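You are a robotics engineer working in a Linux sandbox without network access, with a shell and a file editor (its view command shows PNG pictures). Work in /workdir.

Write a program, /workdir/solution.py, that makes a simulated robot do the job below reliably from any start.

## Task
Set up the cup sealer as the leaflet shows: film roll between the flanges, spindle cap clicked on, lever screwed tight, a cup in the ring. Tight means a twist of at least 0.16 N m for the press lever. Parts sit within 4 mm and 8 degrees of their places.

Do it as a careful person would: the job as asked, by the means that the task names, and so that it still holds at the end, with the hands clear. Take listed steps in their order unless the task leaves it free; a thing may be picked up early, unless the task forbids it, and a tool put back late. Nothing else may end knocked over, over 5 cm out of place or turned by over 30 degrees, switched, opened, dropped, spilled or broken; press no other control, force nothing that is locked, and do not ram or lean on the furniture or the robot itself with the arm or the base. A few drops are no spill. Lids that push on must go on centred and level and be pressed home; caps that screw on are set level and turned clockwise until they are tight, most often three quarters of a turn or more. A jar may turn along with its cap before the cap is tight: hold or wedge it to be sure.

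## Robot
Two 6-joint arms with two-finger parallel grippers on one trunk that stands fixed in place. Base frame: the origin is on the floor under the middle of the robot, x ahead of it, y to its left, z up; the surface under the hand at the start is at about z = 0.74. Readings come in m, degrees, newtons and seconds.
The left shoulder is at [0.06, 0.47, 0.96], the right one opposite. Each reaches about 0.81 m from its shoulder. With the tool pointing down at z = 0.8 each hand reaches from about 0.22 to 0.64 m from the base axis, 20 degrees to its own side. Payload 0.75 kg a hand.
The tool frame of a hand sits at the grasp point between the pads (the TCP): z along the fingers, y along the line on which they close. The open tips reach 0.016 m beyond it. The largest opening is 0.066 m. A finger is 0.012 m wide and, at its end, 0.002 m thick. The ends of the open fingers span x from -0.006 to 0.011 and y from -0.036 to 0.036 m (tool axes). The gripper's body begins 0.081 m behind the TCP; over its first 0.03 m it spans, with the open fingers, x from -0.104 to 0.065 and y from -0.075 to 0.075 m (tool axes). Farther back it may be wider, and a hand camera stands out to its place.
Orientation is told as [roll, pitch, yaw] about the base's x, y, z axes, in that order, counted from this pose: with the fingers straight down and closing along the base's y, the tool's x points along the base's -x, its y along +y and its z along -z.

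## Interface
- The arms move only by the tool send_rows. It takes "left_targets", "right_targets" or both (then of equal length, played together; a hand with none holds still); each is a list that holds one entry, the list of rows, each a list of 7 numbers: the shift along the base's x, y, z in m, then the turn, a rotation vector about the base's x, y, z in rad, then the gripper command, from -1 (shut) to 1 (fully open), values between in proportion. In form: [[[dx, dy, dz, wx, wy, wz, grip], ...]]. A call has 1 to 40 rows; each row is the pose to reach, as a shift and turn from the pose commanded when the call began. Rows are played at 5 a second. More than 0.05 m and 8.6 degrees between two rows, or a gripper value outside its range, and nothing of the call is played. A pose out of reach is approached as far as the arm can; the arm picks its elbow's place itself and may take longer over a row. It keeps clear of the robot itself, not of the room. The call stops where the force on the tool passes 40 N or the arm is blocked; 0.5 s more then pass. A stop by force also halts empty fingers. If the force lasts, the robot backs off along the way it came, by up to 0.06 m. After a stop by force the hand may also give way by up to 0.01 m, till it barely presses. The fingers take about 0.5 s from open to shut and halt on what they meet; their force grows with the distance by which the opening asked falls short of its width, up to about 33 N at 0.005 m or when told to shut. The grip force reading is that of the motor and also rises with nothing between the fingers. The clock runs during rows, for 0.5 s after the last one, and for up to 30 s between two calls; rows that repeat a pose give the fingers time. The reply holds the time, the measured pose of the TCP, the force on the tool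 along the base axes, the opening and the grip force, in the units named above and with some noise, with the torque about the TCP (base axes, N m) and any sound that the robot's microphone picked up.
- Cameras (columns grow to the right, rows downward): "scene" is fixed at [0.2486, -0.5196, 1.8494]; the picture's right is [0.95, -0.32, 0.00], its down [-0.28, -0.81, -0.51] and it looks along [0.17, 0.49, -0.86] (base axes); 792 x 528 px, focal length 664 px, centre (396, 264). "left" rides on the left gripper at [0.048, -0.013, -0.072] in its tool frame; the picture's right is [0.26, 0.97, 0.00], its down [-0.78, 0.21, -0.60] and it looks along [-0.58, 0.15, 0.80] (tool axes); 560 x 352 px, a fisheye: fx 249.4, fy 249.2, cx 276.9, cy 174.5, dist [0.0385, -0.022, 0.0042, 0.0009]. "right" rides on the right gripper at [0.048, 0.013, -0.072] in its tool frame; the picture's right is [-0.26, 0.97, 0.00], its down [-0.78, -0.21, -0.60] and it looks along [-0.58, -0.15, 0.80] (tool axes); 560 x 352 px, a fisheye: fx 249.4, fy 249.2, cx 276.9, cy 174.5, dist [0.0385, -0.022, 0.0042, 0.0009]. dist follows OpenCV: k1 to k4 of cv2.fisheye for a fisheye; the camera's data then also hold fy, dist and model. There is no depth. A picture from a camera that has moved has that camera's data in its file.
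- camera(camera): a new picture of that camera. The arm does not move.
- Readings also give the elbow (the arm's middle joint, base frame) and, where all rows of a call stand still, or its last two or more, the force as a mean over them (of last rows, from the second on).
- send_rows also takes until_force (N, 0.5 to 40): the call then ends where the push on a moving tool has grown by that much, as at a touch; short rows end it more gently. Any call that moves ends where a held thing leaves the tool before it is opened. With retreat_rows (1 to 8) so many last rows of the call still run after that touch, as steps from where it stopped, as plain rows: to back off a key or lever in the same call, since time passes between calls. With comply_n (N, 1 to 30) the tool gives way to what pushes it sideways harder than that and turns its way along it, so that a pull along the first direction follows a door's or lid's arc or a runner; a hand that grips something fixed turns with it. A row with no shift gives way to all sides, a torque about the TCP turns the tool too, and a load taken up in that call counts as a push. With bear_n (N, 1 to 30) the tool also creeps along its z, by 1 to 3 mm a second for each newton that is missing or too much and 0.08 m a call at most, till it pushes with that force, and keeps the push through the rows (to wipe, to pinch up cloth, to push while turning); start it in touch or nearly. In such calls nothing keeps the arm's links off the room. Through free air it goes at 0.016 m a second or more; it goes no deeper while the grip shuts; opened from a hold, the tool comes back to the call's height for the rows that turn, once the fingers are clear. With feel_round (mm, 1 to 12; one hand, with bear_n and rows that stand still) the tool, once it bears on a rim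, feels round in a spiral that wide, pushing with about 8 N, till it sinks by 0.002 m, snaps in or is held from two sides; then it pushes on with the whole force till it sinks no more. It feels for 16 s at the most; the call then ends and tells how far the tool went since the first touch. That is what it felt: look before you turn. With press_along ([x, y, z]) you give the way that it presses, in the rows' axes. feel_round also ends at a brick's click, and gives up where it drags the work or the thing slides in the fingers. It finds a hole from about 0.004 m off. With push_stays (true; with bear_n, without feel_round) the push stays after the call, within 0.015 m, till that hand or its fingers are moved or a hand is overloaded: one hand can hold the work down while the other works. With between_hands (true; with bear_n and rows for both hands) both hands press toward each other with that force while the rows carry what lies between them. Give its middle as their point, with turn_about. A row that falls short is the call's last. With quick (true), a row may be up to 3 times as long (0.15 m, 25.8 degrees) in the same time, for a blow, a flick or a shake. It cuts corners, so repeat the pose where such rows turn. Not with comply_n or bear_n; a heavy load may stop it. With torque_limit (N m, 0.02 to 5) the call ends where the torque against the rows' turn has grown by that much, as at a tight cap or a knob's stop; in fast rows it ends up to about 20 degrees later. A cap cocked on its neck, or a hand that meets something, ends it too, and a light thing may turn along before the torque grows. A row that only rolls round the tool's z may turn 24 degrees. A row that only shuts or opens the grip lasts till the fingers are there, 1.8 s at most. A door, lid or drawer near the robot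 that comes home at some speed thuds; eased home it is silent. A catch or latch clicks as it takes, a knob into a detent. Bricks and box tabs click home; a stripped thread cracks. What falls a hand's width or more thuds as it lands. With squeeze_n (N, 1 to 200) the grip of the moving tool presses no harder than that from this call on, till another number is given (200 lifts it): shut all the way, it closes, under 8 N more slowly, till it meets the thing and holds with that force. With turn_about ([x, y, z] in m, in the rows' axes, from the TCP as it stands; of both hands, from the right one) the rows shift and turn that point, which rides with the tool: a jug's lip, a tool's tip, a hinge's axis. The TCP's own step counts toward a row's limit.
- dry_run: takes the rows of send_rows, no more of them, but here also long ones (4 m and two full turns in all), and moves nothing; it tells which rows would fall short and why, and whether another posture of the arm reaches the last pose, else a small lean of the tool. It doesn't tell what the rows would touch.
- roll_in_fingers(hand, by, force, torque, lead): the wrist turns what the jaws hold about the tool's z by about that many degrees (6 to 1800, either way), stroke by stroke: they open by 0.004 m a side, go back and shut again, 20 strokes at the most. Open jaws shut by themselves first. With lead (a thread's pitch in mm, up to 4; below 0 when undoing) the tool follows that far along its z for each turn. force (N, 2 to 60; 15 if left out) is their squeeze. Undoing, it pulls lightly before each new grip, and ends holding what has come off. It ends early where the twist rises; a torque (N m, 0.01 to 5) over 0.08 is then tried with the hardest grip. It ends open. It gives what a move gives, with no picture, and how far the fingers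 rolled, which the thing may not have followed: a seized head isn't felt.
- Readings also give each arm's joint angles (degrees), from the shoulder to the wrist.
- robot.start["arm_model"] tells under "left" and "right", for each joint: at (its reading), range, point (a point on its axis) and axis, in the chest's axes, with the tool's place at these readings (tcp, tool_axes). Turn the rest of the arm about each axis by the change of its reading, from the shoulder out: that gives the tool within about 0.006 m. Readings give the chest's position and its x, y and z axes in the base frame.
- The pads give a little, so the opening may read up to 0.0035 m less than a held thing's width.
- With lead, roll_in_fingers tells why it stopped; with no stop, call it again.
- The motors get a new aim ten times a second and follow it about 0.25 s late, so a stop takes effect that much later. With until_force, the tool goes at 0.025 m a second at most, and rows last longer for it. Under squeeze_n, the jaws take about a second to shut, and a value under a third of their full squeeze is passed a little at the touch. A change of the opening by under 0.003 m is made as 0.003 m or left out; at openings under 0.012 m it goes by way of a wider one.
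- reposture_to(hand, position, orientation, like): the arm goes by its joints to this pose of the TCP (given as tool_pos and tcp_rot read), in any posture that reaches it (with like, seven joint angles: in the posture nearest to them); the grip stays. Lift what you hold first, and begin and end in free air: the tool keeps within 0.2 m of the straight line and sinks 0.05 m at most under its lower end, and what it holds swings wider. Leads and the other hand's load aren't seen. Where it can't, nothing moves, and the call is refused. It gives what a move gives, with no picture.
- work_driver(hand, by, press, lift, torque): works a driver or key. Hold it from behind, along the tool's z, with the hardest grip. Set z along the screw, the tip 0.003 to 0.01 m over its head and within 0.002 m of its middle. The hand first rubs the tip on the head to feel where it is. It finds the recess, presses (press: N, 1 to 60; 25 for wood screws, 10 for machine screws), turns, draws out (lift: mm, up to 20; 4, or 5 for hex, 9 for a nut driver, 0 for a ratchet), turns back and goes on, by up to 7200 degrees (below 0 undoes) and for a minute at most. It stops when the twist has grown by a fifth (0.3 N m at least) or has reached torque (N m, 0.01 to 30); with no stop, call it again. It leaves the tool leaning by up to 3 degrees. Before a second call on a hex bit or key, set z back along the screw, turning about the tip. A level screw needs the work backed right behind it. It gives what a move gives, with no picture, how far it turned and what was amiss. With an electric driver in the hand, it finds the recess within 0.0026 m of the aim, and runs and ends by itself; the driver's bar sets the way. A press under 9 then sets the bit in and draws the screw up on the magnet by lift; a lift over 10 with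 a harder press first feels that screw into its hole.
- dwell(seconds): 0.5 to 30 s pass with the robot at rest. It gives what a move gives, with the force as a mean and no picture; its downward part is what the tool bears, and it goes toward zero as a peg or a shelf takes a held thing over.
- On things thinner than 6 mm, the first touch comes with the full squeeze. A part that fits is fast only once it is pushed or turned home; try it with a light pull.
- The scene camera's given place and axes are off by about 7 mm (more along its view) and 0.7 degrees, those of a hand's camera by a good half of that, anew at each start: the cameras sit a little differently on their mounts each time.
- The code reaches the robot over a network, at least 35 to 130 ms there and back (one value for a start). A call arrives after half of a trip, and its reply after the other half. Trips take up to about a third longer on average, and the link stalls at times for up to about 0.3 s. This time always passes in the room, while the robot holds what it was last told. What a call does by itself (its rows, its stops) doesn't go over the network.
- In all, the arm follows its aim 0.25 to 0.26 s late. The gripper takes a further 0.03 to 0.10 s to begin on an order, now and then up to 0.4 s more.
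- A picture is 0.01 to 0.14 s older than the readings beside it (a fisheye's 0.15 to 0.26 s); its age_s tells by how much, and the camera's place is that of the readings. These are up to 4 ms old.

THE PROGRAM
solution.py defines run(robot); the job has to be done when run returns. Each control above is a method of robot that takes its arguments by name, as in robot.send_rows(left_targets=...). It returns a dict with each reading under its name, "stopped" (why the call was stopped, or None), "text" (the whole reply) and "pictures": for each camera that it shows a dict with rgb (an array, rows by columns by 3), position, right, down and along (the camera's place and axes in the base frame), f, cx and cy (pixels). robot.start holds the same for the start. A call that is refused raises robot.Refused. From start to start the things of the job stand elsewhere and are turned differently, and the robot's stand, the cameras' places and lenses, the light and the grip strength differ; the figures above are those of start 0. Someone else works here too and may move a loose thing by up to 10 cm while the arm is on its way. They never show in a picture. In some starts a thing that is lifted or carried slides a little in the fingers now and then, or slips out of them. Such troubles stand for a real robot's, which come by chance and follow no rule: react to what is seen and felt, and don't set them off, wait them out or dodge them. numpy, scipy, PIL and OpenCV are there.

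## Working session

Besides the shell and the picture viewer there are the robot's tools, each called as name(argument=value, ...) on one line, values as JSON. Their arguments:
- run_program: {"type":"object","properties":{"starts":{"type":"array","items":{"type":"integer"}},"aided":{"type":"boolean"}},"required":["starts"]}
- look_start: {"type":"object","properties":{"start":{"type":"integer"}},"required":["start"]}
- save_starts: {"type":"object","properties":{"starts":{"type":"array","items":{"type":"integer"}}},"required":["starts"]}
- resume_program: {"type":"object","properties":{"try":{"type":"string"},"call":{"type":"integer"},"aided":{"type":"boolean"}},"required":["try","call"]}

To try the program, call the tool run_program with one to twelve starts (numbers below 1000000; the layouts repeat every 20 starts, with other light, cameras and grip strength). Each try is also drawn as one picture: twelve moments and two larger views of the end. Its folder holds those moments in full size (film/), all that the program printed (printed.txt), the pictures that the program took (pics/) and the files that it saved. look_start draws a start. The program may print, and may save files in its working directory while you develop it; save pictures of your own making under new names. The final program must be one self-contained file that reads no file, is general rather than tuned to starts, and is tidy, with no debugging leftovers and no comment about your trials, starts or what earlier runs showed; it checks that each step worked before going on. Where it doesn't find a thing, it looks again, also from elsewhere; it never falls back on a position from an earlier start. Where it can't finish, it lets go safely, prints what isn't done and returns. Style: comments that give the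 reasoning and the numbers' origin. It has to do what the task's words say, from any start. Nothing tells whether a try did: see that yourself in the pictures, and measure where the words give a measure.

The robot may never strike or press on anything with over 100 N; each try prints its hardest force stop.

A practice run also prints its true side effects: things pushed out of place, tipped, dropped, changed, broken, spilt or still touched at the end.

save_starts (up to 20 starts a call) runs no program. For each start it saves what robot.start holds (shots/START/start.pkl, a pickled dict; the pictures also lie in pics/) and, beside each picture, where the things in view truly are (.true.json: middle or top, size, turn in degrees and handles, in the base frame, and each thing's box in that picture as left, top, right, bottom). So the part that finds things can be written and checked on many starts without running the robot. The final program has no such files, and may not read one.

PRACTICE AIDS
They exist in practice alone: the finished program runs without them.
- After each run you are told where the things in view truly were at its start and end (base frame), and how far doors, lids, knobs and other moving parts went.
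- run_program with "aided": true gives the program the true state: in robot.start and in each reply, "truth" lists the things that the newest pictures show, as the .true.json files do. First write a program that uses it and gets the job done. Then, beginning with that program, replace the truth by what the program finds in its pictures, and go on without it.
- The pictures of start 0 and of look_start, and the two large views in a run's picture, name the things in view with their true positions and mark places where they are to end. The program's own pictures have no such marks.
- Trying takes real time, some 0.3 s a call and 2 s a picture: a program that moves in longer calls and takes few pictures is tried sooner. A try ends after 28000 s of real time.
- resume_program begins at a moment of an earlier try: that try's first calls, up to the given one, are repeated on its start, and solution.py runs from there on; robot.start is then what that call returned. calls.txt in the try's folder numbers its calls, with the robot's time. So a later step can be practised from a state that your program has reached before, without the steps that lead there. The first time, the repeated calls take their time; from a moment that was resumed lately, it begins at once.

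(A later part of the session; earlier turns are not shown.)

```bash
cd /workdir && cat src/h_hand.py src/f_room.py
```

```text
# ---------------------------------------------------------------- moving a hand

OPEN = 0.066
STIFFNESS = np.array([135, 50, 230, 40, 60, 20])  # N m per rad: the motors' torque against how far they lag
PARK = {side: inverse(side, pose(DOWN, (0.28, SHOULDER[side][1], 1.15))) for side in SENSE}


class Stopped(Trouble):
    """The robot ended a move by itself."""


class Friction:
    """How far each joint's command must lead for the joint to move: a sag, plus a dead band in the way it goes.

    Per joint, a Kalman filter learns (sag, sag per N m of gravity, dead band) from where each move ends."""

    def __init__(self):
        self.x = np.array([[0, 0, 0, 0, 0, 0], [0, -0.13, -0.1, -0.25, -0.13, -0.04],
                           [0.16, 0.9, 0.42, 0.15, 0.28, 0.2]]).T * DEG
        doubt = np.array([[0.1, 0.3, 0.2, 0.15, 0.15, 0.15], [0.001, 0.04, 0.05, 0.2, 0.2, 0.2],
                          [0.05, 0.15, 0.1, 0.06, 0.08, 0.08]]).T * DEG
        self.P = doubt[:, :, None] ** 2 * np.eye(3)

    def lead(self, moment, way):
        return self.x[:, 0] + self.x[:, 1] * moment + self.x[:, 2] * way

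    def doubt(self, angles):
        self.P[:, 0, 0] += np.square(angles)

    def learn(self, moment, way, lead):
        miss = lead - self.lead(moment, way)
        for j in np.flatnonzero(np.abs(way) > 0.99):
            h = np.array([1, moment[j], way[j]])
            # Friction differs by about 0.1 degrees from move to move; a miss far beyond that is more likely a touch.
            total = h @ self.P[j] @ h + (0.1 * DEG) ** 2
            total *= max(1.0, abs(miss[j]) / (3 * math.sqrt(total)))
            gain = self.P[j] @ h / total
            self.x[j] += gain * miss[j]
            self.P[j] -= np.outer(gain, gain) * total


class Hand:
    """One arm. Poses are the true ones of the fingers; postures are true joint angles unless named as read."""

    def __init__(self, robot, side, room, calibration):
        self.robot, self.side, self.room, self.calibration = robot, side, room, calibration
        self.friction = Friction()
        self.mount, self.wood = MOUNT[side], None
        self.grip = OPEN  # the opening asked for
        self.held = self.grips = None  # the part in the fingers, and the family of the grip last taken
        self.command = None  # the pose last commanded, to which rows are relative
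        self.adrift = False  # a stop leaves that pose known only roughly
        self.other, self.clicked = None, False
        self.note(robot.start)

    # -- readings

    def call(self, control, **arguments):
        try:
            reply = getattr(self.robot, control)(**arguments)
        except self.robot.Refused as refusal:
            raise Trouble("the robot refused a move: %s" % refusal) from None
        self.other.note(reply)
        self.note(reply)
        self.clicked |= any(sound in str(reply.get("heard")) for sound in ("snap", "click"))

    def note(self, reply):
        side = self.side
        self.reply = reply
        self.opening = reply[side + "_opening"]
        self.force = np.array(reply[side + "_ft_force"], float)
        turn = Rotation.from_euler("xyz", reply[side + "_tcp_rot"], degrees=True).as_matrix() @ DOWN
        self.read = np.radians(reply[side + "_joint angles"])[[0, 1, 3, 4, 5, 6]]
        self._sharpen(pose(turn, reply[side + "_tool_pos"]), 0.05 * DEG, 0.035 * DEG)
        self.announce()

    def announce(self):
        """Tell the room where this arm and its load are."""
        tool, (shoulder, _, elbow, wrist, _, _), _ = chain(self.side, self.q)
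        own = {self.side + " hand": (hand_shape(self.opening), tool),
               self.side + " forearm": (LIMB, frame(wrist - elbow, EY, elbow)),
               self.side + " upper arm": (LIMB, frame(elbow - shoulder, EY, shoulder))}
        if self.held is not None:
            self.held.pose = self.tool @ self.held.in_hand
            own[self.held.name] = (self.held.shape, self.held.pose)
        self.room.things.update(own)
        self.room.own[self.side] = tuple(own)

    def _sharpen(self, T, turn_doubt, joint_doubt):
        """Joint angles come rounded to 0.1 degrees, or 1 mm at the hand; a read pose gives them more finely."""
        F = forward(self.side, self.read)
        weights = 1 / np.array([turn_doubt] * 3 + [0.1 * MM] * 3)
        J = jacobian(self.side, self.read, F[:3, 3]) * weights[:, None]
        miss = np.r_[rot_vector(T[:3, :3] @ F[:3, :3].T), T[:3, 3] - F[:3, 3]] * weights
        self.read = self.read + np.linalg.solve(J.T @ J + np.eye(6) / joint_doubt ** 2, J.T @ miss)

    @property
    def q(self):
        return self.read + self.calibration.errors(self.side, self.read)

    @property
    def tool(self):
        return self.calibration.tool(self.side, self.read)

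    def parked(self):
        return effort(self.q - PARK[self.side]) < 0.08

    def at_width(self):
        """Whether the fingers stand at the width that they should meet; the pads give by up to 3.5 mm."""
        width = self.grips.width
        return max(width - 0.0045, 0.2 * width) < self.opening < width + 0.004

    def holds(self):
        return self.held is not None and self.at_width()

    def posture(self, T):
        return inverse(self.side, T @ inv(self.calibration.hand(self.side)))

    def balls(self):
        if self.held is None:
            return hand_balls(self.side, max(self.opening, self.grip))
        own = self.held.shape.balls
        return np.r_[hand_balls(self.side, self.opening), np.c_[apply(self.held.in_hand, own[:, :3]), own[:, 3]]]

    def look(self):
        view = View(self.robot.camera(camera=self.side)["pictures"][self.side])
        self._sharpen(view.given @ inv(MOUNT[self.side]), 0.02 * DEG, 0.1 * DEG)
        return self.study(view)

    def study(self, view):
        """Tell a picture what is in its way, and find its true pose from the sealer in it."""
        view.usable &= ~finger_mask(view, self.mount, self.opening)
        view.blockers = {name: thing for name, thing in self.room.things.items() if not name.startswith(self.side)}
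        view.wood, view.read = self.wood, {hand.side: hand.read for hand in (self, self.other)}
        self.calibration.learn(self.side, self.read, self.mount, view)
        view.blockers["sealer"] = self.room.things["sealer"] = (SEALER, self.calibration.sealer())
        return view

    # -- motion

    def reposture(self, q):
        """Go by the robot's own joint move, which also makes the commanded pose known."""
        T = forward(self.side, q)
        angles = Rotation.from_matrix(T[:3, :3] @ DOWN).as_euler("xyz", degrees=True)
        self.call("reposture_to", hand=self.side, position=T[:3, 3].tolist(), orientation=angles.tolist(),
                  like=np.insert(np.degrees(q), 2, 0).tolist())
        self.command, self.adrift = T, False

    def send(self, commands):
        """Play commanded postures as rows, with more rows put in where a step is near the limit of 0.05 m or 8.6 degrees."""
        poses, last = [], self.command
        for T in forward_many(self.side, np.array(commands))[0]:
            distance, angle = apart(last, T)
            count = int(max(distance / 0.047, angle / (8 * DEG))) + 1
            poses += [between(last, T, (k + 1) / count) for k in range(count)]
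            last = T
        for first in range(0, len(poses), 40):
            batch = poses[first:first + 40]
            rows = [[*(T[:3, 3] - self.command[:3, 3]).tolist(), *rot_vector(T[:3, :3] @ self.command[:3, :3].T).tolist(),
                     min(1.0, self.grip / OPEN * 2 - 1)] for T in batch]
            self.call("send_rows", **{self.side + "_targets": [rows]})
            self.command = batch[-1]
            if self.reply["stopped"]:
                # The robot now holds the arm where it is, so its command lies above it by the sag.
                self.command, self.adrift = forward(self.side, self.aim(self.read)), True
                self.friction.doubt(0.3 * DEG)
                raise Stopped("the %s arm was stopped: %s" % (self.side, self.reply["stopped"]))

    def strain(self, q, push=(0, 0, 0)):
        """How far the joints give under the held part's weight and under a push with the tool."""
        tool = forward(self.side, q)
        torque = jacobian(self.side, q, tool[:3, 3])[3:].T @ push
        if self.held is not None:
            torque += jacobian(self.side, q, apply(tool @ self.held.in_hand, self.held.centre))[5] * self.held.weight
        return np.clip(torque / STIFFNESS, -0.1, 0.1)  # a longer lead gives no more torque, and reads as being blocked

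    def aim(self, q, way=0.0, push=(0, 0, 0)):
        """The command that takes the joints, going this way, to a read posture."""
        return q + self.friction.lead(moments(self.side, q), way) + self.strain(q, push)

    def follow(self, path, push=None, ease=True):
        """Follow postures, one a row, leading each joint by its friction; with ease the lead is then taken back.

        A push, even one of zero, says that the hand may touch something; it builds up over the first rows."""
        path = np.array(path) - [self.calibration.errors(self.side, q) for q in path]
        # Under 0.01 degrees a row, a joint's creep inside its dead band keeps up with less than the full lead.
        ways = np.clip(np.diff(np.r_[[self.read if push is None else path[0]], path], axis=0) / (0.01 * DEG), -1, 1)
        forces = np.zeros((len(path), 3)) + (0 if push is None else push)
        commands = [self.aim(path[k], ways[k], forces[k] * min(1.0, (k + 1) / 4)) for k in range(len(path))]
        self.friction.doubt(0.02 * DEG + 0.15 * DEG * min(1.0, effort(path[-1] - self.read) / 0.3))
        self.send(commands + [self.aim(path[-1], way, forces[-1]) for way in (ways[-1], ways[-1], 0)] * ease)
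        if push is None:
            self.friction.learn(moments(self.side, path[-1]), ways[-1], commands[-1] - self.strain(path[-1]) - self.read)

    def travel(self, goal, haste=1.0, narrow=True):
        """Go to a posture by a path that keeps clear of everything known; the narrower the path, the slower."""
        if self.adrift:
            self.reposture(self.aim(self.read))
            self.friction.doubt(0.3 * DEG)
        for margin, speed in ((0.025, 0.16), (0.02, 0.13), (0.014, 0.08), (0.008, 0.04))[:4 if narrow else 1]:
            corners = self.room.route(self.side, self.q, goal, self.balls(), margin)
            if corners is not None:
                break
        else:
            raise NoPath("no free path for the %s arm" % self.side)
        try:
            self.follow([a + (b - a) * share for a, b in zip(corners, corners[1:])
                         for share in eased(max(effort(b - a), 0.35 * np.abs(b - a).max()) / (speed * haste))])
        except Stopped:
            # Stretched out, the arm stops for its own friction; anywhere else it has met something or lost its load.
            if self.read[2] > WELL_BENT + 10 * DEG or haste < 0.3 or (self.held is not None and not self.holds()):
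                raise
            self.travel(goal, haste / 2)

    def trace(self, poses, push=None, ease=True):
        path = self.posture(np.array(poses))
        if slack(path).min() < -6 * DEG:
            raise Trouble("a straight move of the %s hand leaves its reach" % self.side)
        self.follow(path, push, ease)

    def line(self, T, speed=0.06, start=None, push=None):
        """Go to a pose in a straight line, from where the hand is or from start."""
        start = self.tool if start is None else start
        distance, angle = apart(start, T)
        shares = eased(max(distance, 0.15 * angle) / speed)
        self.trace([between(start, T, share) for share in (shares if push is None else np.r_[0, shares])], push)

    def wiggle(self, T, point, way, radius, force):
        """Press a point of the tool frame along a way while it circles about where pose T has it and rocks about the way."""
        side = frame(way, np.roll(way, 1))[:3, :3]
        angles = np.arange(33) * 2 * math.pi / 10
        sizes = radius * np.minimum(1, np.minimum(angles, angles[::-1]) / 3)
        self.trace([shift(size * side @ (math.cos(a), math.sin(a), 0)) @ turned(T, way * 4 * size * math.sin(0.62 * a), apply(T, point))
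                    for a, size in zip(angles, sizes)], force * way)

    def press(self, T, way, force):
        """Press hard at a pose. The push circles a little about its way, as a steady one jams what it presses askew."""
        angles, sizes = np.arange(15) * math.pi / 3, np.r_[np.full(13, 0.18), 0.09, 0]
        pushes = np.c_[sizes * np.cos(angles), sizes * np.sin(angles), np.ones(15)] @ frame(way, np.roll(way, 1))[:3, :3].T
        self.trace([T] * 15, force * pushes, ease=False)

    def settle(self, T, point=(0, 0, 0), tolerance=1.0 * MM, along=None, tries=6):
        """Bring a point of the tool frame to where pose T has it, by the readings; errors along a given axis count little.

        A joint lands about 0.1 degrees off its aim, so the last millimetre is left to as few joints as will do."""
        goal = apply(T, point)
        weights = np.eye(6) * ([0.03] * 3 + [1] * 3)  # a degree weighs like half a millimetre
        if along is not None:
            weights[3:, 3:] -= 0.8 * np.outer(along, along)
        for attempt in range(tries + 1):
            tool, q = self.tool, self.q
            miss = weights @ np.r_[rot_vector(T[:3, :3] @ tool[:3, :3].T), goal - apply(tool, point)]
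            if norm(miss) < tolerance or attempt == tries:
                break
            J = weights @ jacobian(self.side, q, apply(tool, point))
            options = []
            for use in grid(*[(False, True)] * 6)[1:]:
                step = np.zeros(6)
                step[use] = np.linalg.solve(J[:, use].T @ J[:, use] + 1e-5 * np.eye(use.sum()), J[:, use].T @ miss)
                options.append((norm(miss - J @ step) ** 2 + np.square(J[:, use] * 0.09 * DEG).sum(), step))
            step = min(options, key=lambda option: option[0])[1]
            self.follow([q + step * share for share in eased(effort(step) / 0.03)])
        return norm(miss)

    def set_grip(self, opening, rows=3):
        """Move the fingers only, with the arm's command in the middle of its dead bands, so that it pushes nowhere."""
        self.grip = opening
        self.send([self.aim(self.read)] * rows)

    def swing(self, T, centre, angles, push=None, ease=True):
        """Turn pose T about an upright line, clockwise from the first of two angles to the second."""
        first, last = angles
        shares = np.r_[0, eased(abs(last - first) / (40 * DEG))]
        self.trace([turned(T, -EZ * (first + (last - first) * share), centre) for share in shares], push, ease)

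    def torque(self, centre):
        """What the motors give, joints' friction and all, to turn the hand clockwise about an upright line."""
        poses = np.array([turned(self.tool, -EZ * a, centre) for a in (-0.01, 0.01)])
        rates = np.diff(self.posture(poses), axis=0)[0] / 0.02
        wrench = np.r_[self.reply[self.side + "_wrist_torque"], self.force]
        return -wrench @ jacobian(self.side, self.read, forward(self.side, self.read)[:3, 3]) @ rates


def eased(seconds):
    """The shares of a move, one for each row of 0.2 s, starting and ending gently."""
    count = max(1, math.ceil(seconds / 0.2))
    speeds = np.minimum(np.minimum(np.arange(count + min(count - 1, 2)), np.arange(count + min(count - 1, 2))[::-1]) + 1, 3)
    return np.cumsum(speeds) / speeds.sum()


def viewpoints(hand, target, ways, distances, costs=0.0):
    """Postures from which the hand's camera looks at a point, which then shows just beyond the open fingertips.

    The best come first: by the cost given for each way, by how near they look from and by how far the arm must go."""
    rolls = twists(np.outer(np.arange(0, 360, 15) * DEG, (0, 0, 1, 0, 0, 0)))
    centring = pose(rot(swing(unit((0, -0.15, 1)), EZ))) @ inv(hand.mount)
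    eyes = np.array([[frame(way, np.array([0.3, 1, 0.1]), target - unit(way) * d) for d in distances] for way in ways])
    Q = hand.posture(eyes[:, :, None] @ rolls @ centring)
    costs = (np.reshape(costs, (-1, 1, 1)) + 2 * np.array(distances)[:, None] + 0.5 * effort(Q - hand.q) + 0.1 * np.abs(Q[..., 3])
             + 3 * np.maximum(WELL_BENT - Q[..., 2], 0))
    reached = slack(Q) > 3 * DEG
    Q = Q[reached][np.argsort(costs[reached])[:600]]
    return Q[hand.room.gaps(hand.side, Q, hand_balls(hand.side, OPEN)) > 0.03] if len(Q) else Q


# ---------------------------------------------------------------- keeping clear

class Trouble(Exception):
    """A step that went wrong; the message says how."""


class NoPath(Trouble):
    """A posture that can't be reached without touching something."""


class Room:
    """What is known to stand where, and paths that keep clear of it."""

    def __init__(self):
        self.things = {"furniture": (FURNITURE, np.eye(4))}
        self.floor = TABLE  # nothing may go below this height
        self.own = {side: () for side in SENSE}  # the names of each arm's own links and load
        self.lots = np.random.default_rng(1)

    def gaps(self, side, Q, balls, ignore=()):
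        return self.all_gaps(side, Q, balls, ignore).min(1)

    def all_gaps(self, side, Q, balls, ignore=()):
        """For each posture, how far the things are from each ball that rides on the tool and from five along the forearm."""
        T, elbows = forward_many(side, np.atleast_2d(Q))
        wrists = T[:, :3, 3] - HAND * T[:, :3, 2]
        forearm = elbows[:, None] + (wrists - elbows)[:, None] * np.linspace(0.25, 0.85, 5)[:, None]
        centres = np.concatenate([balls[:, :3] @ T[:, :3, :3].transpose(0, 2, 1) + T[:, None, :3, 3], forearm], axis=1)
        radii = np.r_[balls[:, 3], [0.04] * 5]
        return self.distance(centres.reshape(-1, 3), (*ignore, *self.own[side])).reshape(len(T), -1) - radii

    def distance(self, points, ignore=(), floor=None):
        """The distance of points from the things and the floor, as far as it is under 0.08 m."""
        nearest = np.minimum(points[:, 2] - (self.floor if floor is None else floor), 0.08)
        for name, (shape, T) in self.things.items():
            if name not in ignore:
                local = apply(inv(T), points)
                k = np.flatnonzero(np.maximum(shape.bounds[0] - local, local - shape.bounds[1]).max(1) < nearest.clip(0))
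                if len(k):
                    nearest[k] = np.minimum(nearest[k], shape.distance(local[k]))
        return nearest

    def hidden(self, eye, points, ignore=()):
        hidden = np.zeros(len(points), bool)
        for name, (shape, T) in self.things.items():
            if name not in ignore:
                hidden |= shape.hides(apply(inv(T), eye), apply(inv(T), points))
        return hidden

    def route(self, side, start, goal, balls, margin):
        """Postures from start to goal, joined by straight lines in joint space that keep the margin, or None.

        What is closer to something at an end only has to draw away from it. Trees of free
        lines grow from both ends toward postures drawn by lot until they meet; corners are cut afterwards."""
        ends = np.array([start, goal])
        end_gaps, end_tools = self.all_gaps(side, ends, balls), forward_many(side, ends)[0]
        end_gaps = np.minimum(end_gaps - 0.002, 0.6 * end_gaps)

        def reach(a, b):
            """The last free posture on the line from a to b."""
            Q = np.linspace(a, b, int(effort(a - b) / (0.4 * margin + 0.005)) + 3)
            for first in range(0, len(Q), 12):
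                part = Q[first:first + 12]
                away = np.linalg.norm(forward_many(side, part)[0][:, None, :3, 3] - end_tools[:, :3, 3], axis=2)
                free = (self.all_gaps(side, part, balls) > np.minimum(margin, (end_gaps + 4 * margin * away[..., None]).min(1))).all(1)
                if not free.all():
                    return Q[max(first + free.argmin() - 1, 0)]
            return b

        def grow(tree, target):
            branch = tree[effort(np.array([branch[-1] for branch in tree]) - target).argmin()]
            tree.append(branch + [reach(branch[-1], target)])
            return tree[-1]

        if reach(start, goal) is goal:
            return [start, goal]
        # The gaps run along the table's edge and upward, so the trees begin with straight runs in these ways.
        trees, paths = ([[start]], [[goal]]), []
        for tree, tool in zip(trees, end_tools):
            for way in (EY, -EY, EZ, -tool[:3, 2]):
                branch = tree[0]
                for q in inverse(side, shifts(np.outer((0.05, 0.1, 0.17, 0.25), way)) @ tool):
                    if slack(q) < -3 * DEG or effort(q - branch[-1]) > 0.25 or reach(branch[-1], q) is not q:
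                        break
                    branch = branch + [q]
                    tree.append(branch)
        # The lots lie about the straight way but higher, or a step from a branch. The elbow stays well bent.
        vias = (start + (goal - start) * self.lots.uniform(-0.2, 1.2, (160, 1)).clip(0, 1)
                + self.lots.normal((0, -0.7, 0, 0, 0, 0), 1, (160, 6)) * self.lots.uniform(0.05, 0.5, (160, 1)))
        tips = forward_many(side, self.lots.choice([branch[-1] for tree in trees for branch in tree], 160))[0]
        vias = self.lots.permutation(np.r_[vias, inverse(side, shifts(self.lots.normal((0, 0, 0.06), 0.06, (160, 3))) @ tips)])
        vias = vias[(slack(vias) > -3 * DEG) & (vias[:, 2] > min(WELL_BENT, start[2], goal[2]))]
        for k, via in enumerate(vias[self.gaps(side, vias, balls) > margin] if len(vias) else []):
            one = grow(trees[k % 2], via)
            two = grow(trees[1 - k % 2], one[-1])
            if two[-1] is one[-1]:
                path, corners = (one + two[-2::-1])[::-1 if k % 2 else 1], [0]
                while corners[-1] < len(path) - 1:
                    i = corners[-1]
                    corners.append(next(j for j in range(len(path) - 1, i, -1) if j == i + 1 or reach(path[i], path[j]) is path[j]))
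                paths.append([path[i] for i in corners])
                if len(paths) == 4:
                    break
        return min(paths, key=lambda path: (effort(np.diff(path, axis=0)) + 0.06).sum(), default=None)


def effort(change):
    """Roughly how far, in m, the hand travels for a change of posture."""
    return np.linalg.norm(change * (0.6, 0.6, 0.45, 0.2, 0.25, 0.15), axis=-1)
```

```bash
cd /workdir && cat src/k_kit.py; awk '$1>=1346 && $1<=1384' runs/039_start1/log.txt | cut -c1-220;  awk '$1>=1554 && $1<=1600' runs/039_start1/log.txt | cut -c1-220
```

```text
# ---------------------------------------------------------------- how each part is held and where it belongs

STAND_OFF, LIFT, RUN_UP = 0.06, 0.06, 0.025  # back from a grip, up from the table, and before a seat's mouth


class Grips:
    """Tool poses in a part's frame that all meet the same width. Each option is (the point between the pads that
    lies `reach` short of the fingertips, the way the fingers point, the line on which they close, reach, cost)."""

    def __init__(self, width, opening, options, in_bore=False):
        self.width, self.opening, self.in_bore = width * MM, opening * MM, in_bore
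        middle = 3.5 * MM * in_bore  # a fingertip's middle is that far beside the TCP, which matters only where it's snug
        self.poses = np.array([frame(along, side * np.array(across, float), np.array(point) * MM) @ shift((-middle, 0, reach * MM - TIP))
                               for point, along, across, reach, _ in options for side in (-1, 1)])
        self.costs = np.repeat([option[-1] for option in options], 2)


def leaning(way, toward, degrees):
    return math.cos(degrees * DEG) * np.array(way) + math.sin(degrees * DEG) * np.array(toward)


def across_axis(width, opening, heights, leans, reaches):
    """Grips across a round part's axis. heights and reaches map to their costs; a lean is toward the part's z."""
    return Grips(width, opening, [((0, 0, z), leaning(-EX, EZ, lean), EY, reach, heights[z] + reaches[reach] + 0.001 * abs(lean))
                                  for z in heights for lean in leans for reach in reaches])


class Seat:
    """A part's place in the sealer's frame and the way it goes in. Distances count back from the place: at `mouth`
    the part meets what takes it, and from `safe` on it stays there when let go. `nose` is the point of the part
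    that goes in first. The run-up is reached from `aside`. `others` are (place, worth) that will do as well.
    A screw is safe only after a clockwise `turn`. A `railed` place lies between two rails. On a long way the part
    has so much `play` to each side."""

    def __init__(self, place, way, mouth, safe=0.0, nose=(0, 0, 0), aside=(0, 0, 0), others=(), turn=0, railed=False, play=0):
        self.place, self.way, self.mouth, self.safe, self.turn = place, np.array(way, float), mouth * MM, safe * MM, turn
        self.nose, self.aside, self.railed, self.play = np.array(nose) * MM, np.array(aside) * MM, railed, play * MM
        self.places, self.worths = zip((place, 2.0), *others)

    def short_by(self, distance, variant=0):
        return shift(-self.way * distance) @ self.places[variant]

    def approach(self, variant):
        """The places through which the part goes until it is safe."""
        run = [self.short_by(d, variant) for d in np.linspace(self.mouth + RUN_UP, self.safe, 4)]
        turns = [run[-1] @ pose(rot_z(-a * DEG)) for a in range(20, self.turn + 1, 20)]
        return np.array([shift(self.aside) @ run[0]] * bool(self.aside.any()) + run + turns)


def on_spindle(y, nose, outward=False, safe=None, slant=0):
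    """A seat on the spindle for a part whose origin comes to y and whose leading face lies `nose` beyond that."""
    place = frame(-EY if outward else EY, EZ, np.array([SPINDLE_X, y, SPINDLE_Z]) * MM)
    mouth = y + nose - SPINDLE_TIP
    others = [(turned(place, EZ * slant * DEG, apply(place, EZ * nose * MM)), 0.8)] if slant else []
    return Seat(place, EY, mouth, 0 if safe is None else mouth - safe, (0, 0, nose), others=others, play=1.3)


def in_forks(fork, height, either_way, aside):
    place = frame(EY, EZ, np.array([fork[0], 0, fork[1] + height]) * MM)
    return Seat(place, -EZ, 15, aside=aside, others=[(place @ pose(rot_y(math.pi)), 2.0)] * either_way)


def upright(x, z):
    return shift(np.array([x, 0, z]) * MM)


def make_parts():
    """The parts in the leaflet's order. Grips that cost 0.5 and more are those for a part that has fallen."""
    def flange(name, seat):
        part = Part(name, FLANGE, {"orange": np.r_[round_about(34, 2, 16), round_about(15, 13, 6)]},
                    [lying(47.7, -2)], [standing(), standing(20, True)], rest=(44, 120, 26))
        by_rim = Grips(4, 26, [((r, 0, 2), leaning(-EX, EY, lean), EZ, 10, 0.015 * (r - 31))
                               for r in (31, 34, 37, 40) for lean in range(-75, 76, 15)])
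        through_bore = Grips(33, 44, [((27.7, 0, 2), leaning(EZ, EY, lean), EX, 6, 0.5 + 0.006 * abs(lean)) for lean in range(-45, 46, 15)], True)
        return part.goes(seat, 0.4, by_rim, across_axis(37, 54, {14: 0}, range(-70, -19, 10), {5: 0.1, 8: 0}), through_bore)

    def rod(width):
        return across_axis(width, width + 14, {0: 0, -25: 0.1, 25: 0.1, -58: 0.35, 58: 0.35}, range(-45, 46, 15),
                           {3: 0.4, 5: 0.2, 9: 0})

    roll = Part("film roll", ROLL, {"film": np.r_[on_axis(-58, 58) + (0, 16, 0), on_axis(-58, 58) - (0, 16, 0)],
                                    "teal": on_axis(-15, 25, 4)}, [lying(36)], [lying(28.5), standing(65)], rest=(100, 56, 12))
    cap = Part("cap", CAP, {"black": np.r_[round_about(10, 6, 6), round_about(10, 20, 6)]}, [lying(28)], [lying(18.5), standing()],
               rest=(40, 44, 12))
    roller = Part("roller", ROLLER, {"grey": on_axis(-85, 85, 16)}, [lying(26)], [lying(8)], rest=(90, 34, 20), glints=True)
    winder = Part("winder", WINDER, {"blue": np.r_[on_axis(-72, 72, 12), round_about(8, -100, 6)]}, [lying(26)], [lying(11, -2.3)],
                  rest=(90, 34, 20))
    pan = Part("pan", PAN, {"grey": np.r_[grid((-38, -13, 13, 38), (-42, -14, 14, 42), [5]), grid([-51], (-16, 0, 16), [31])]},
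               [standing()], is_round=False)
    ring = Part("ring", RING, {"grey": round_about(50.5, 20, 24)}, [standing()], [standing(20, True)])
    cup = Part("cup", CUP, {"grey": np.r_[round_about(46, 104, 16), on_axis(5, 95, 5), round_about(25, 50, 8)]},
               [standing()], [lying(27.8, 10.9), standing(104.5, True)])
    lever = Part("lever", LEVER, {"red": on_axis(135, 192, 6), "grey": on_axis(52, 120, 6)}, [lying(7, 3), standing(4)], glints=True)
    cap.buttons, cap.spread = np.zeros((1, 3)), 0.0
    pan.buttons, pan.spread = grid([-52.5], (-19, 0, 19), [23.5]) * MM, OPEN
    # The pan is set down between the rails as far in as the tray lets the hand go; at 160 mm it barely stands on the base.
    # It is kept just above the base, as it would tip over the base's edge if its tab were pressed down.
    pan.entry = Seat(upright(-130, 14), -EZ, 8, aside=(-20, 0, 12), railed=True,
                     others=[(upright(-140, 14), 1.5), (upright(-150, 14), 0.9), (upright(-159, 14), 0.5)])
    # The lever's stud of 15 mm drops 6 mm into the boss before its thread begins.
    lever.entry = Seat(upright(BOSS_X, BOSS_TOP - 7.5), -EZ, 6, turn=40)
    roll.ends_alike = cap.ends_alike = cap.hollow = True
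    cap.fastening, lever.fastening = "click", "thread"
    return [
        flange("inner flange", on_spindle(SPINDLE_ROOT - 20, 20, safe=23, slant=6)),
        roll.goes(on_spindle(SPINDLE_ROOT - 85, 65, safe=90), 1.5,
                  across_axis(57.5, 66, {0: 0, -15: 0.1, 15: 0.1, -30: 0.25, 30: 0.25}, range(-50, 51, 10), {14: 0})),
        flange("outer flange", on_spindle(SPINDLE_ROOT - 150, 0, True, safe=24)),
        cap.goes(on_spindle(SPINDLE_ROOT - 196.4, 26.4), 0.2, across_axis(37, 56, {12: 0}, range(10, 71, 10), {7: 0.1, 11: 0}),
                 across_axis(37, 56, {15: 0.5}, range(-75, 1, 15), {7: 0.1, 11: 0})),
        roller.goes(in_forks(LOW_FORK, 5.7, True, (-30, 0, 10)), 1.0, rod(15)),
        winder.goes(in_forks(TOP_FORK, 4.6, False, (0, 0, 0)), 0.5, rod(16)),
        pan.goes(Seat(upright(RAIL_BACK - 48.5, 13.3), EX, 95, 55), 0.7,
                 Grips(49, 66, [((-51, 0, 26), leaning(-EZ, EX, lean), EY, 6, 0) for lean in range(-40, 61, 5)]),
                 Grips(2.6, 22, [(point, leaning(-EZ, np.cross(EZ, across), lean), across, 6, 0.25) for lean in range(-45, 46, 15)
                                 for point, across in (((-51, 0, 26), EX), ((45, 0, 12), EX), ((0, -48, 12), EY), ((0, 48, 12), EY))])),
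        ring.goes(Seat(upright(HOLE_X, TRAY_TOP - 6.3), -EZ, 8), 0.6,
                  Grips(11, 30, [((50.5, 0, 17), leaning(-EZ, EY, lean), EX, 5, 0.003 * abs(lean)) for lean in range(-45, 46, 15)]),
                  Grips(4.5, 24, [((47.3, 0, 2), leaning(EZ, EY, lean), EX, 4, 0.5) for lean in range(-30, 31, 15)])),
        cup.goes(Seat(upright(HOLE_X, TRAY_TOP + 14.2 - 102), -EZ, 102, 12), 0.1,
                 Grips(4, 24, [((46, 0, 102), leaning(-EZ, EY, lean), EX, 7, 0.003 * abs(lean)) for lean in range(-45, 46, 15)]),
                 across_axis(58, 66, {5: 0.5}, range(30, 91, 15), {5: 0})),
        lever.goes(Seat(upright(BOSS_X, BOSS_TOP - 16.5), -EZ, 15, 9), 1.2,
                   across_axis(29.4, 50, {142: 0, 158: 0.1, 174: 0.2}, range(-60, 1, 10), {7: 0.15, 11: 0}),
                   across_axis(15.5, 31, {85: 0, 108: 0}, range(-60, 1, 10), {5: 0.2, 8: 0.05}))]


def make_block():
    return Part("block", BLOCK, {"brown": grid((-27, -9, 9, 27), (-27, -9, 9, 27), [48])}, [standing()], is_round=False)


1346.8   travel r [ 61.  21.  86.   2.  51. -40.] err [-0.1  0.3 -0.3 -0.   0.  -0. ]
1346.8   fit f129 fit<measure share 0.72 agree 0.72 (0.65/210 0.80/215) z [ 0.2 -0.1 -0.  -0.1 -0.7 -0.9] sealer 0.71/205 0.73/366
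1346.8 MEASURE ring short -0.3 aside 0.9 tilt 1.0
1346.8 PRINT done: ring | 
1346.8 SNAP cup call 450 wall 1110 cpu 133 rss 290 MB reposture_to 3 send_rows 875 camera 85
1346.8 ===== cup
1346.8 choose cup 1.12 left 0 p [-23.   39.8 111. ] z [ 0.  0. -1.]
1356.6   travel r [  0. -24.  96.   0. 108.   0.] err [-0.3  0.  -0.2  0.2  0.  -0.2]
1362.3   travel l [ 30.   0. 128.   7.  29. -50.] err [-0.   0.4  0.3 -0.4 -0.5  0.5]
1362.3   fit f130 fit<close_fit share 0.70 agree 0.70 (0.70/220) z [-0.   0.  -0.  -0.1  0.3  0.5] sealer 0.67/233
1362.3 choose cup 1.12 left 0 p [  0.  46. 111.] z [ 0.  0. -1.]
1368.1   travel l [31. 21. 89.  0. 69. 31.] err [-0.3 -0.2 -0.6  0.6  0.7 -0.7]
1368.1   fit f131 fit<close_fit share 0.73 agree 0.75 (0.67/203 0.82/136) z [ 0.1  0.1 -0.   0.3 -0.2 -0.5] sealer 0.67/233 0.72/64
1370.9   line l err [-2.3  0.1  0.5] F [-1.6  0.3 -1.2] q [31. 24. 92.  0. 64. 31.]
1372.3   settle 0.7 [-0.5  0.4  0.5]
1372.3   fit f132 fit<close_fit share 0.75 agree 0.76 (0.67/181 0.82/137 0.80/124) z [ 0.1  0.1 -0.  -0.   0.  -0.2] sealer 0.67/233 0.72/64 -
1375.3   line l err [1.1 0.8 0.8] F [ 2.8 -0.5 -0.6] q [31. 27. 93.  0. 60. 30.]
1376.7   settle 1.3 [-0.8  1.  -0.2]
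1378.5   grip 5.3 force 33.3
1381.6   TEXT stopped in row 11 (left hand): the held thing left the tool; the commanded pose is now the measured one
1381.6 PRINT cup: the left arm was stopped: stopped in row 11 (left hand): the held thing left the tool; the commanded pose is now the measured one | send<follow<follow<trace<line<g<pick<bring<install
1554.3   travel l [47. 24. 65.  0. 93. 30.] err [ 0.2 -0.1 -0.2 -0.1  0.  -0.1]
1554.3   finder f181 share 0.57 colour 0.92 score 0.90
1554.3 FIND find_near cup True [428.3 200.9 782.6] [ -6.5 -93.3  35.5]
1554.3 choose cup 0.16 left 1 p [-9.4  1.7 -0.5] z [ 0.9 -0.2  0.5]
1581.0   travel l [ 26.  21. 101.  20.  60. -11.] err [-0.1 -0.2  0.2 -0.  -0.3  0.4]
1581.0   fit f182 fit<close_fit share 0.58 agree 0.58 (0.58/196) z [ 0.6 -0.   0.1 -0.4  0.1  1.8] sealer 0.70/142
1581.0 choose cup 0.16 left 1 p [-8.2  4.8 -0.5] z [ 0.8 -0.4  0.5]
1587.9   travel l [   4.   49.   80.   47.   88. -105.] err [-0.2 -0.3  0.3  0.  -0.2 -0.2]
1587.9   fit f183 fit<close_fit share 0.55 agree 0.54 (0.51/195 0.58/236) z [ 0.3 -0.   0.   0.1  0.2 -1.1] sealer 0.70/142 0.67/187
1590.7   line l err [1.3 0.4 0.7] F [ 3.2 -0.6 -1.1] q [   7.   50.   84.   48.   84. -106.]
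1590.7   settle 0.9 [1.3 0.4 0.7]
1590.7   fit f184 fit<close_fit share 0.55 agree 0.55 (0.51/192 0.58/236 0.56/266) z [ 0.  -0.  -0.  -0.   0.1 -0.1] sealer 0.70/142 0.67/187 0.67/149
1594.1   line l err [ 0.3  0.8 -0.8] F [0.7 0.  0. ] q [   9.   51.   86.   50.   81. -108.]
1594.1   settle 1.2 [ 0.3  0.8 -0.8]
1596.0   TEXT heard: crack
1596.0   grip 40.7 force 28.8
1596.0 PRINT cup: the fingers closed to 41 mm on the cup | take<pick<turn_round<bring<install
1597.2   grip 38.1 force 28.4
1598.6   grip 51.2 force 0.1
```

```bash
cd /workdir && cat off.py && cat src/l_plan.py && awk '$1>=1094 && $1<=1133' runs/039_start6/log.txt | cut -c1-220 | head -30
```

```text
# offline restore of a snapshot: b=off('017*/cap')
import os; os.environ['OMP_NUM_THREADS']=os.environ['OPENBLAS_NUM_THREADS']='1'
exec(open('/workdir/dev.py').read())
os.makedirs('/workdir/tmp/o',exist_ok=True); os.chdir('/workdir/tmp/o'); exec(open('/workdir/src/dbg.py').read()); os.chdir('/workdir')
class Fake: start=None; Refused=Exception
def off(path): return restore(Fake,path)
print=_print
# ---------------------------------------------------------------- choosing a grip

# What each joint should have to spare. A nearly straight elbow or wrist makes the hand's place unsteady.
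SPARE = np.array([10, 10, 22, 10, 14, 10]) * DEG
TIGHTEST = -0.2  # the least comfort with which a part that is already in the fingers is put in
ASTRAY, HOPELESS = -1.2, -5


def comfort(hand, runs, opening, ignore=()):
    """How well an arm manages runs of tool poses: 1 with enough to spare at every joint and 10 mm all round
    (4 mm for the fingers), below 0 not at all."""
    Q = hand.posture(runs)
    rating = np.minimum((np.minimum(Q - LOWEST, HIGHEST - Q) / SPARE).min((-1, -2)), 2.0)
    rating[np.abs(np.diff(Q, axis=-2)).max((-1, -2), initial=0) > 60 * DEG] = -1
    balls = hand_balls(hand.side, opening)
    balls[:FINGER_BALLS, 3] -= 6 * MM
    ignore = (*ignore, *(name for name in hand.room.things if name.startswith(tuple(SENSE))))  # the other arm will make way
    for k in range(Q.shape[-2]):
        good = rating > TIGHTEST
        if good.any():
            rating[good] = np.minimum(rating[good], hand.room.gaps(hand.side, Q[good][:, k], balls, ignore) / 0.01)
    return rating


def merit(*comforts, cost=0.0):
    """Chiefly the least of some comforts, up to 1; far below 0 where one of them is nil."""
    least = functools.reduce(np.minimum, comforts)
    return np.where(least > 0, np.minimum(least, 1) + 0.05 * sum(comforts) - cost, -9)


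def best_index(ratings):
    return np.unravel_index(ratings.argmax(), ratings.shape)


def backed(tools):
    """Runs that lead to these tool poses along the fingers."""
    return tools[..., None, :, :] @ shifts(np.outer((0, 0.3, 0.6, 1), (0, 0, -STAND_OFF)))


def spun(part, poses):
    """The poses at every turn about a round part's axis, along a new first dimension."""
    angles = np.arange(0, 360, 10) * DEG if part.is_round else [0.0]
    return twists(np.outer(angles, (0, 0, 1, 0, 0, 0)))[:, None] @ poses


def rate_picking(hand, part, grips):
    tools = part.pose @ spun(part, grips.poses)
    lifted = shifts(np.outer((0.5, 1), EZ * LIFT)) @ tools[..., None, :, :]
    return np.minimum(comfort(hand, backed(tools), grips.opening), comfort(hand, lifted, grips.width, (part.name,)))


def rate_moving(hand, part, places, in_part, width):
    """For tool poses in the part's frame: the comfort of taking the part through some places and leaving it at the last."""
    runs = places @ in_part[..., None, :, :]
    return np.minimum(comfort(hand, runs, width, (part.name,)), comfort(hand, backed(runs[..., -1, :, :]), width + 0.008, (part.name,)))


def rate_placing(hand, part, seat, in_part, grips):
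    """The comfort of putting the part safely in a seat, for each of the seat's variants along a new first dimension."""
    worths = np.full(len(seat.worths), -1) if grips.in_bore and seat.play else seat.worths  # no room for the spindle
    return np.array([np.minimum(rate_moving(hand, part, hand.calibration.sealer() @ seat.approach(variant), in_part, grips.width), worth)
                     for variant, worth in enumerate(worths)])


def choose_grip(hands, part, seat):
    """The merit, the hand, the family of grips and the tool pose in the part's frame that best serve both picking and
    placing. The merit is under ASTRAY if the grip serves for picking only, and under HOPELESS if there is none."""
    options = [(-9, None, None, None)]
    for hand in hands:
        for grips in part.grips:
            picking = rate_picking(hand, part, grips)
            usable = np.flatnonzero(picking.max(0) > 0)
            if len(usable):
                in_part, picking, costs = spun(part, grips.poses[usable]), picking[:, usable], grips.costs[usable]
                placing = rate_placing(hand, part, seat, in_part, grips).max((0, 1))
                ratings = np.maximum(merit(picking.max(0), placing, cost=costs), merit(picking.max(0), cost=costs) - 3)
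                k = ratings.argmax()
                options.append((ratings[k], hand, grips, in_part[picking[:, k].argmax(), k]))
    return max(options, key=lambda option: option[0])


def choose_handover(giver, seat):
    """How the other hand best takes a held part over: the merit, the giving tool's pose, the family of grips and the taking
    tool's pose in the part's frame. If none of its grips serves for the seat, the part will have to be handed back."""
    part, taker, room, options = giver.held, giver.other, giver.room, [(-9, None, None, None)]
    # The hands meet in front of the sealer, where both reach in many ways.
    tools = twists(np.c_[Rotation.random(5000, random_state=3).as_rotvec(), room.lots.uniform((0.25, -0.2, 0.9), (0.5, 0.25, 1.2), (5000, 3))])
    tools = tools[tools[:, 1, 2] * SENSE[giver.side] > 0]
    tools = tools[room.distance((tools @ part.in_hand)[:, :3] @ (*part.centre, 1), room.own["left"] + room.own["right"]) > 0.07]
    tools = tools[comfort(giver, backed(tools), OPEN, (part.name,)) > 0.9][:250]
    giving = hand_shape(giver.opening + 0.013)
    for grips in part.grips:
        in_part, balls = spun(part, grips.poses), hand_balls(taker.side, grips.opening)
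        serves = rate_placing(taker, part, seat, in_part, grips).max((0, 1)).clip(0, 1)

        def gaps(shape, poses):
            centres = balls[:, :3] @ poses[..., :3, :3].swapaxes(-1, -2) + poses[..., None, :3, 3]
            return (shape.distance(centres.reshape(-1, 3)).reshape(centres.shape[:-1]) - balls[:, 3]).min(-1)

        # The hands keep apart while the one comes and while the other goes.
        held = part.in_hand @ in_part
        apart_by = np.minimum(gaps(giving, backed(held)).min(-1), gaps(giving, shift((0, 0, 0.5 * STAND_OFF)) @ held))
        worth = merit(np.minimum(apart_by / 0.02, 2), np.minimum(1 + gaps(part.shape, in_part[0]) / 0.004, 1), cost=grips.costs - 1.5 * serves)
        best = np.argsort((room.lots.uniform(0, 0.1, worth.shape) - worth).ravel())[:60]
        takers = tools[:, None] @ held.reshape(-1, 4, 4)[best]
        # With each wrist on its own side, the forearms can't cross.
        wrists = (takers[..., 1, 3] - HAND * takers[..., 1, 2]) - (tools[:, 1, 3] - HAND * tools[:, 1, 2])[:, None]
        ratings = worth.ravel()[best] + merit(comfort(taker, backed(takers), grips.opening, (part.name,)),
                                              np.minimum(wrists * SENSE[giver.side] / 0.1 - 2, 1)) - 1
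        i, k = best_index(ratings)
        options.append((ratings[i, k], tools[i], grips, in_part.reshape(-1, 4, 4)[best[k]]))
    return max(options, key=lambda option: option[0])


def choose_slide(hands, part, short):
    """For a part that is `short` of its seat: how near to it the best new grip brings it, the hand, the family
    of grips and the tool pose in the part's frame."""
    options = [(-9, None, None, None, None)]
    for hand in hands:
        for grips in part.grips:
            in_part = spun(part, grips.poses)
            costs = np.broadcast_to(grips.costs, in_part.shape[:2])
            taking = comfort(hand, backed(part.pose @ in_part), grips.opening)
            in_part, costs, taking = in_part[taking > 0], costs[taking > 0], taking[taking > 0]
            for end in np.arange(0, max(short - 0.012 * part.is_round, MM), 0.012) if len(taking) else []:
                places = np.array([hand.calibration.sealer() @ part.seat.short_by(d) for d in np.linspace(short, end, 4)])
                moving = rate_moving(hand, part, places @ spin_of(part, inv(places[0]) @ part.pose), in_part, grips.width)
                ratings = merit(taking, moving, cost=0.3 * costs + 0.3 * (end > 0) + 0.6 * end / short)
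                options.append((ratings.max(), end, hand, grips, in_part[ratings.argmax()]))
    return max(options, key=lambda option: option[0])


def choose_stroke(hands, part):
    """The longest clockwise stroke, up to 100 degrees, with which a hand can turn a standing part by its first family of
    grips: its angle, the hand and the tool pose in the part's frame at which it begins."""
    grips, options = part.grips[0], []
    for hand in hands:
        in_part = spun(part, grips.poses)[::-1]
        tools = part.pose @ in_part
        steps = comfort(hand, np.stack([tools, np.roll(tools, -1, axis=0)], axis=2), grips.opening, (part.name,))
        steps[effort(hand.posture(tools) - hand.posture(np.roll(tools, -1, axis=0))) > 0.15] = -1  # near a wrist flip
        least, elbows = comfort(hand, backed(tools), grips.opening), hand.posture(tools)[..., 2]
        for count in range(1, 11):
            least = np.minimum(least, np.roll(steps, 1 - count, axis=0))
            elbows = np.minimum(elbows, np.roll(elbows, -1, axis=0))
            # The strain of a tight handle adds to the friction's reading, so the elbow has to be better bent than elsewhere.
            ratings = merit(least, cost=0.2 * grips.costs - 0.35 * math.log(count) + 2 * np.maximum(WELL_BENT + 12 * DEG - elbows, 0))
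            options.append((ratings.max(), count * 10 * DEG, hand, in_part[best_index(ratings)]))
    rating, angle, hand, in_part = max(options, key=lambda option: option[0])
    if rating < -1:
        raise Trouble("neither hand can turn the %s" % part.name)
    return angle, hand, in_part


class Poke:
    """A push with a fingertip that brings a part, `short` of its seat, nearer to it. Under the tray the hand's lean
    has to change on the way, so the best start is bred from random ones and then followed as far as it goes."""

    STEP, GAP = 0.008, 0.005

    def __init__(self, hand, part, short):
        self.hand, self.part, self.lots = hand, part, np.random.default_rng(2)
        self.way = hand.calibration.sealer()[:3, :3] @ part.seat.way
        turns = twists(np.c_[Rotation.random(9000, random_state=2).as_rotvec(), np.zeros((9000, 3))])
        turns = turns[(turns[:, 2, 2] < 0.1) & (turns[:, :3, 2] @ self.way > 0)]
        buttons = apply(part.pose, part.buttons)[self.lots.integers(len(part.buttons), size=len(turns))]
        tips = np.outer(self.lots.choice((-0.5, 0.5), len(turns)), (0, part.spread, 0)) + (3.5 * MM, 0, TIP - 2 * MM)
        for scatter in np.array([8, 4, 2, 1.5]) * DEG:
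            tools, costs = self._touching(turns, buttons, tips)
            runs = np.concatenate([self._along(tools, [min(short, self.STEP)]), backed(shift(-self.GAP * self.way) @ tools)], axis=1)
            ratings = np.minimum(comfort(hand, runs, part.spread, (part.name,)), 1.2) - costs
            best = np.repeat(np.argsort(-ratings)[:40], 12)
            self.rating, self.path = ratings[best[0]], [tools[best[0]]]
            turn, button, tip = turns[best[0]], buttons[best[0]], tips[best[0]]
            turns, buttons, tips = self._scattered(turns[best], scatter), buttons[best], tips[best]
        self.end = short
        for gone in np.linspace(0, short, math.ceil(short / self.STEP) + 1)[1:]:
            turns = self._scattered(np.tile(turn, (120, 1, 1)), 3 * DEG)
            tools, costs = self._touching(turns, button[None], tip[None])
            tools = self._along(tools, [gone])
            ratings = np.minimum(comfort(hand, tools, part.spread, (part.name,)), 1.2) - costs - 0.01 * (np.arange(120) > 0)
            if ratings.max() < min(0.4, self.rating - 0.1):
                break
            turn, self.end, self.rating = turns[ratings.argmax()], short - gone, min(self.rating, ratings.max())
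            self.path.append(tools[ratings.argmax(), 0])
        self.merit = self.rating - 0.3 * (self.end > 0) - self.end / short if self.rating > 0 and self.end < short else -9

    def _scattered(self, turns, scatter):
        """The turns, all but the first a little changed."""
        changes = self.lots.normal(0, scatter, (len(turns), 6)) * (1, 1, 1, 0, 0, 0)
        changes[0] = 0
        return twists(changes) @ turns

    def _along(self, tools, distances):
        return shifts(np.outer(distances, self.way)) @ tools[:, None]

    def _touching(self, turns, buttons, tips):
        """The tool poses at which the fingers just touch the part, and their costs: a straight push is best,
        and it has to be the tip that touches."""
        tools, left = shifts(buttons - 0.02 * self.way) @ turns @ shifts(-tips), np.full(len(turns), 0.02)
        balls = hand_balls(self.hand.side, self.part.spread)[:FINGER_BALLS]
        for _ in range(3):
            local = inv(self.part.pose) @ tools
            centres = balls[:, :3] @ local[:, :3, :3].transpose(0, 2, 1) + local[:, None, :3, 3]
            gaps = (self.part.shape.distance(centres.reshape(-1, 3)).reshape(len(tools), -1) - balls[:, 3]).min(1)
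            tools[:, :3, 3] += np.outer(gaps, self.way)
            left -= gaps
        return tools, 0.15 * (1 - turns[:, :3, 2] @ self.way) + 100 * np.maximum(left - 0.012, 0)


def spin_of(part, T):
    """The turn about a round part's axis that comes nearest to T."""
    return pose(rot_z(math.atan2(T[1, 0] - T[0, 1], T[0, 0] + T[1, 1]) * part.is_round))


1094.5   travel l [-10.   6.  99.   9. 102.   3.] err [ 0.  -0.2  0.2  0.  -0.   0.1]
1094.5   finder f075 share 0.48 colour 0.94 score 1.08
1094.5 FIND find_anywhere roller True [437.7 288.8 750.2] [-85.2 -52.2  -3.6]
1094.5 choose roller 0.81 left 0 p [-10.6   0.    2.8] z [ 1.  -0.  -0.3]
1106.7   travel l [12. 23. 96. 28. 72. 43.] err [-0.1  0.2 -0.4 -0.1  0.3  0. ]
1106.7   fit f076 fit<close_fit share 0.50 agree 0.50 (0.50/71) z [ 0.  -0.  -0.3  0.7  0.6 -0.1] sealer 0.79/148
1106.7 choose roller 0.41 left 0 p [-5.7 -2.1  3.5] z [ 0.8  0.3 -0.5]
1122.2   travel l [ 39.  17. 135. -95.  24. -16.] err [-0.   0.1  0.1  0.3 -0.2 -0.6]
1122.2   fit f077 fit<close_fit share 0.44 agree 0.45 (0.48/71 0.41/75) z [-0.7  1.1  0.1  0.2  0.   0.8] sealer 0.79/148 0.76/172
1124.7   line l err [-0.3 -0.2 -0.1] F [ 2.  -1.3 -1.7] q [  35.   24.  130. -101.   20.  -12.]
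1124.7   settle 0.4 [-0.3 -0.2 -0.1]
1124.7   fit f078 fit<close_fit share 0.42 agree 0.42 (0.49/71 0.40/75 0.38/89) z [-0.2  0.4 -0.1  0.   0.1  0.1] sealer 0.79/148 0.76/172 0.78/52
1127.7   line l err [ 0.3 -0.   1.2] F [ 0.3 -1.7 -0.9] q [  33.   28.  127. -106.   19.   -8.]
1127.7   settle 1.3 [ 0.3 -0.   1.2]
1129.5   grip 14.6 force 33.3
1132.8   line l err [ 3.1 -0.5  4.5] F [ 2.8 -2.9 -1.1] q [ 33.  17. 127. -75.  19. -40.]
1132.8   fit f079 check_hold<check_hold share 0.76 agree 0.76 (0.76/106) z [ 0.2  2.1 -0.5  0.9 -0.   2.7] sealer 0.81/58
1132.8   HOLD True turn [ 0.4  6.2 -0.7] shift [ 2.3 -0.   6.7]
1132.8   ROUTE margin 0.02 None
1132.8   ROUTE margin 0.014 None
1132.8   ROUTE margin 0.008 None
1132.8 PRINT roller: no free path for the left arm | travel<g<put<bring<install
1132.8   ROUTE margin 0.02 None
1132.8   ROUTE margin 0.014 None
1132.8   ROUTE margin 0.008 None
1132.8 PRINT roller: no free path for the left arm | travel<g<put<bring<install
1132.8 handover roller 0.95 from left at [ 267.5 -139.4 1143.5] [-0.3 -0.8  0.6] family 0 p [  6.1   3.5 -58. ] z [-0.9 -0.5  0. ]
1132.8   ROUTE margin 0.02 None
1132.8   ROUTE margin 0.014 None
1132.8   ROUTE margin 0.008 None
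```

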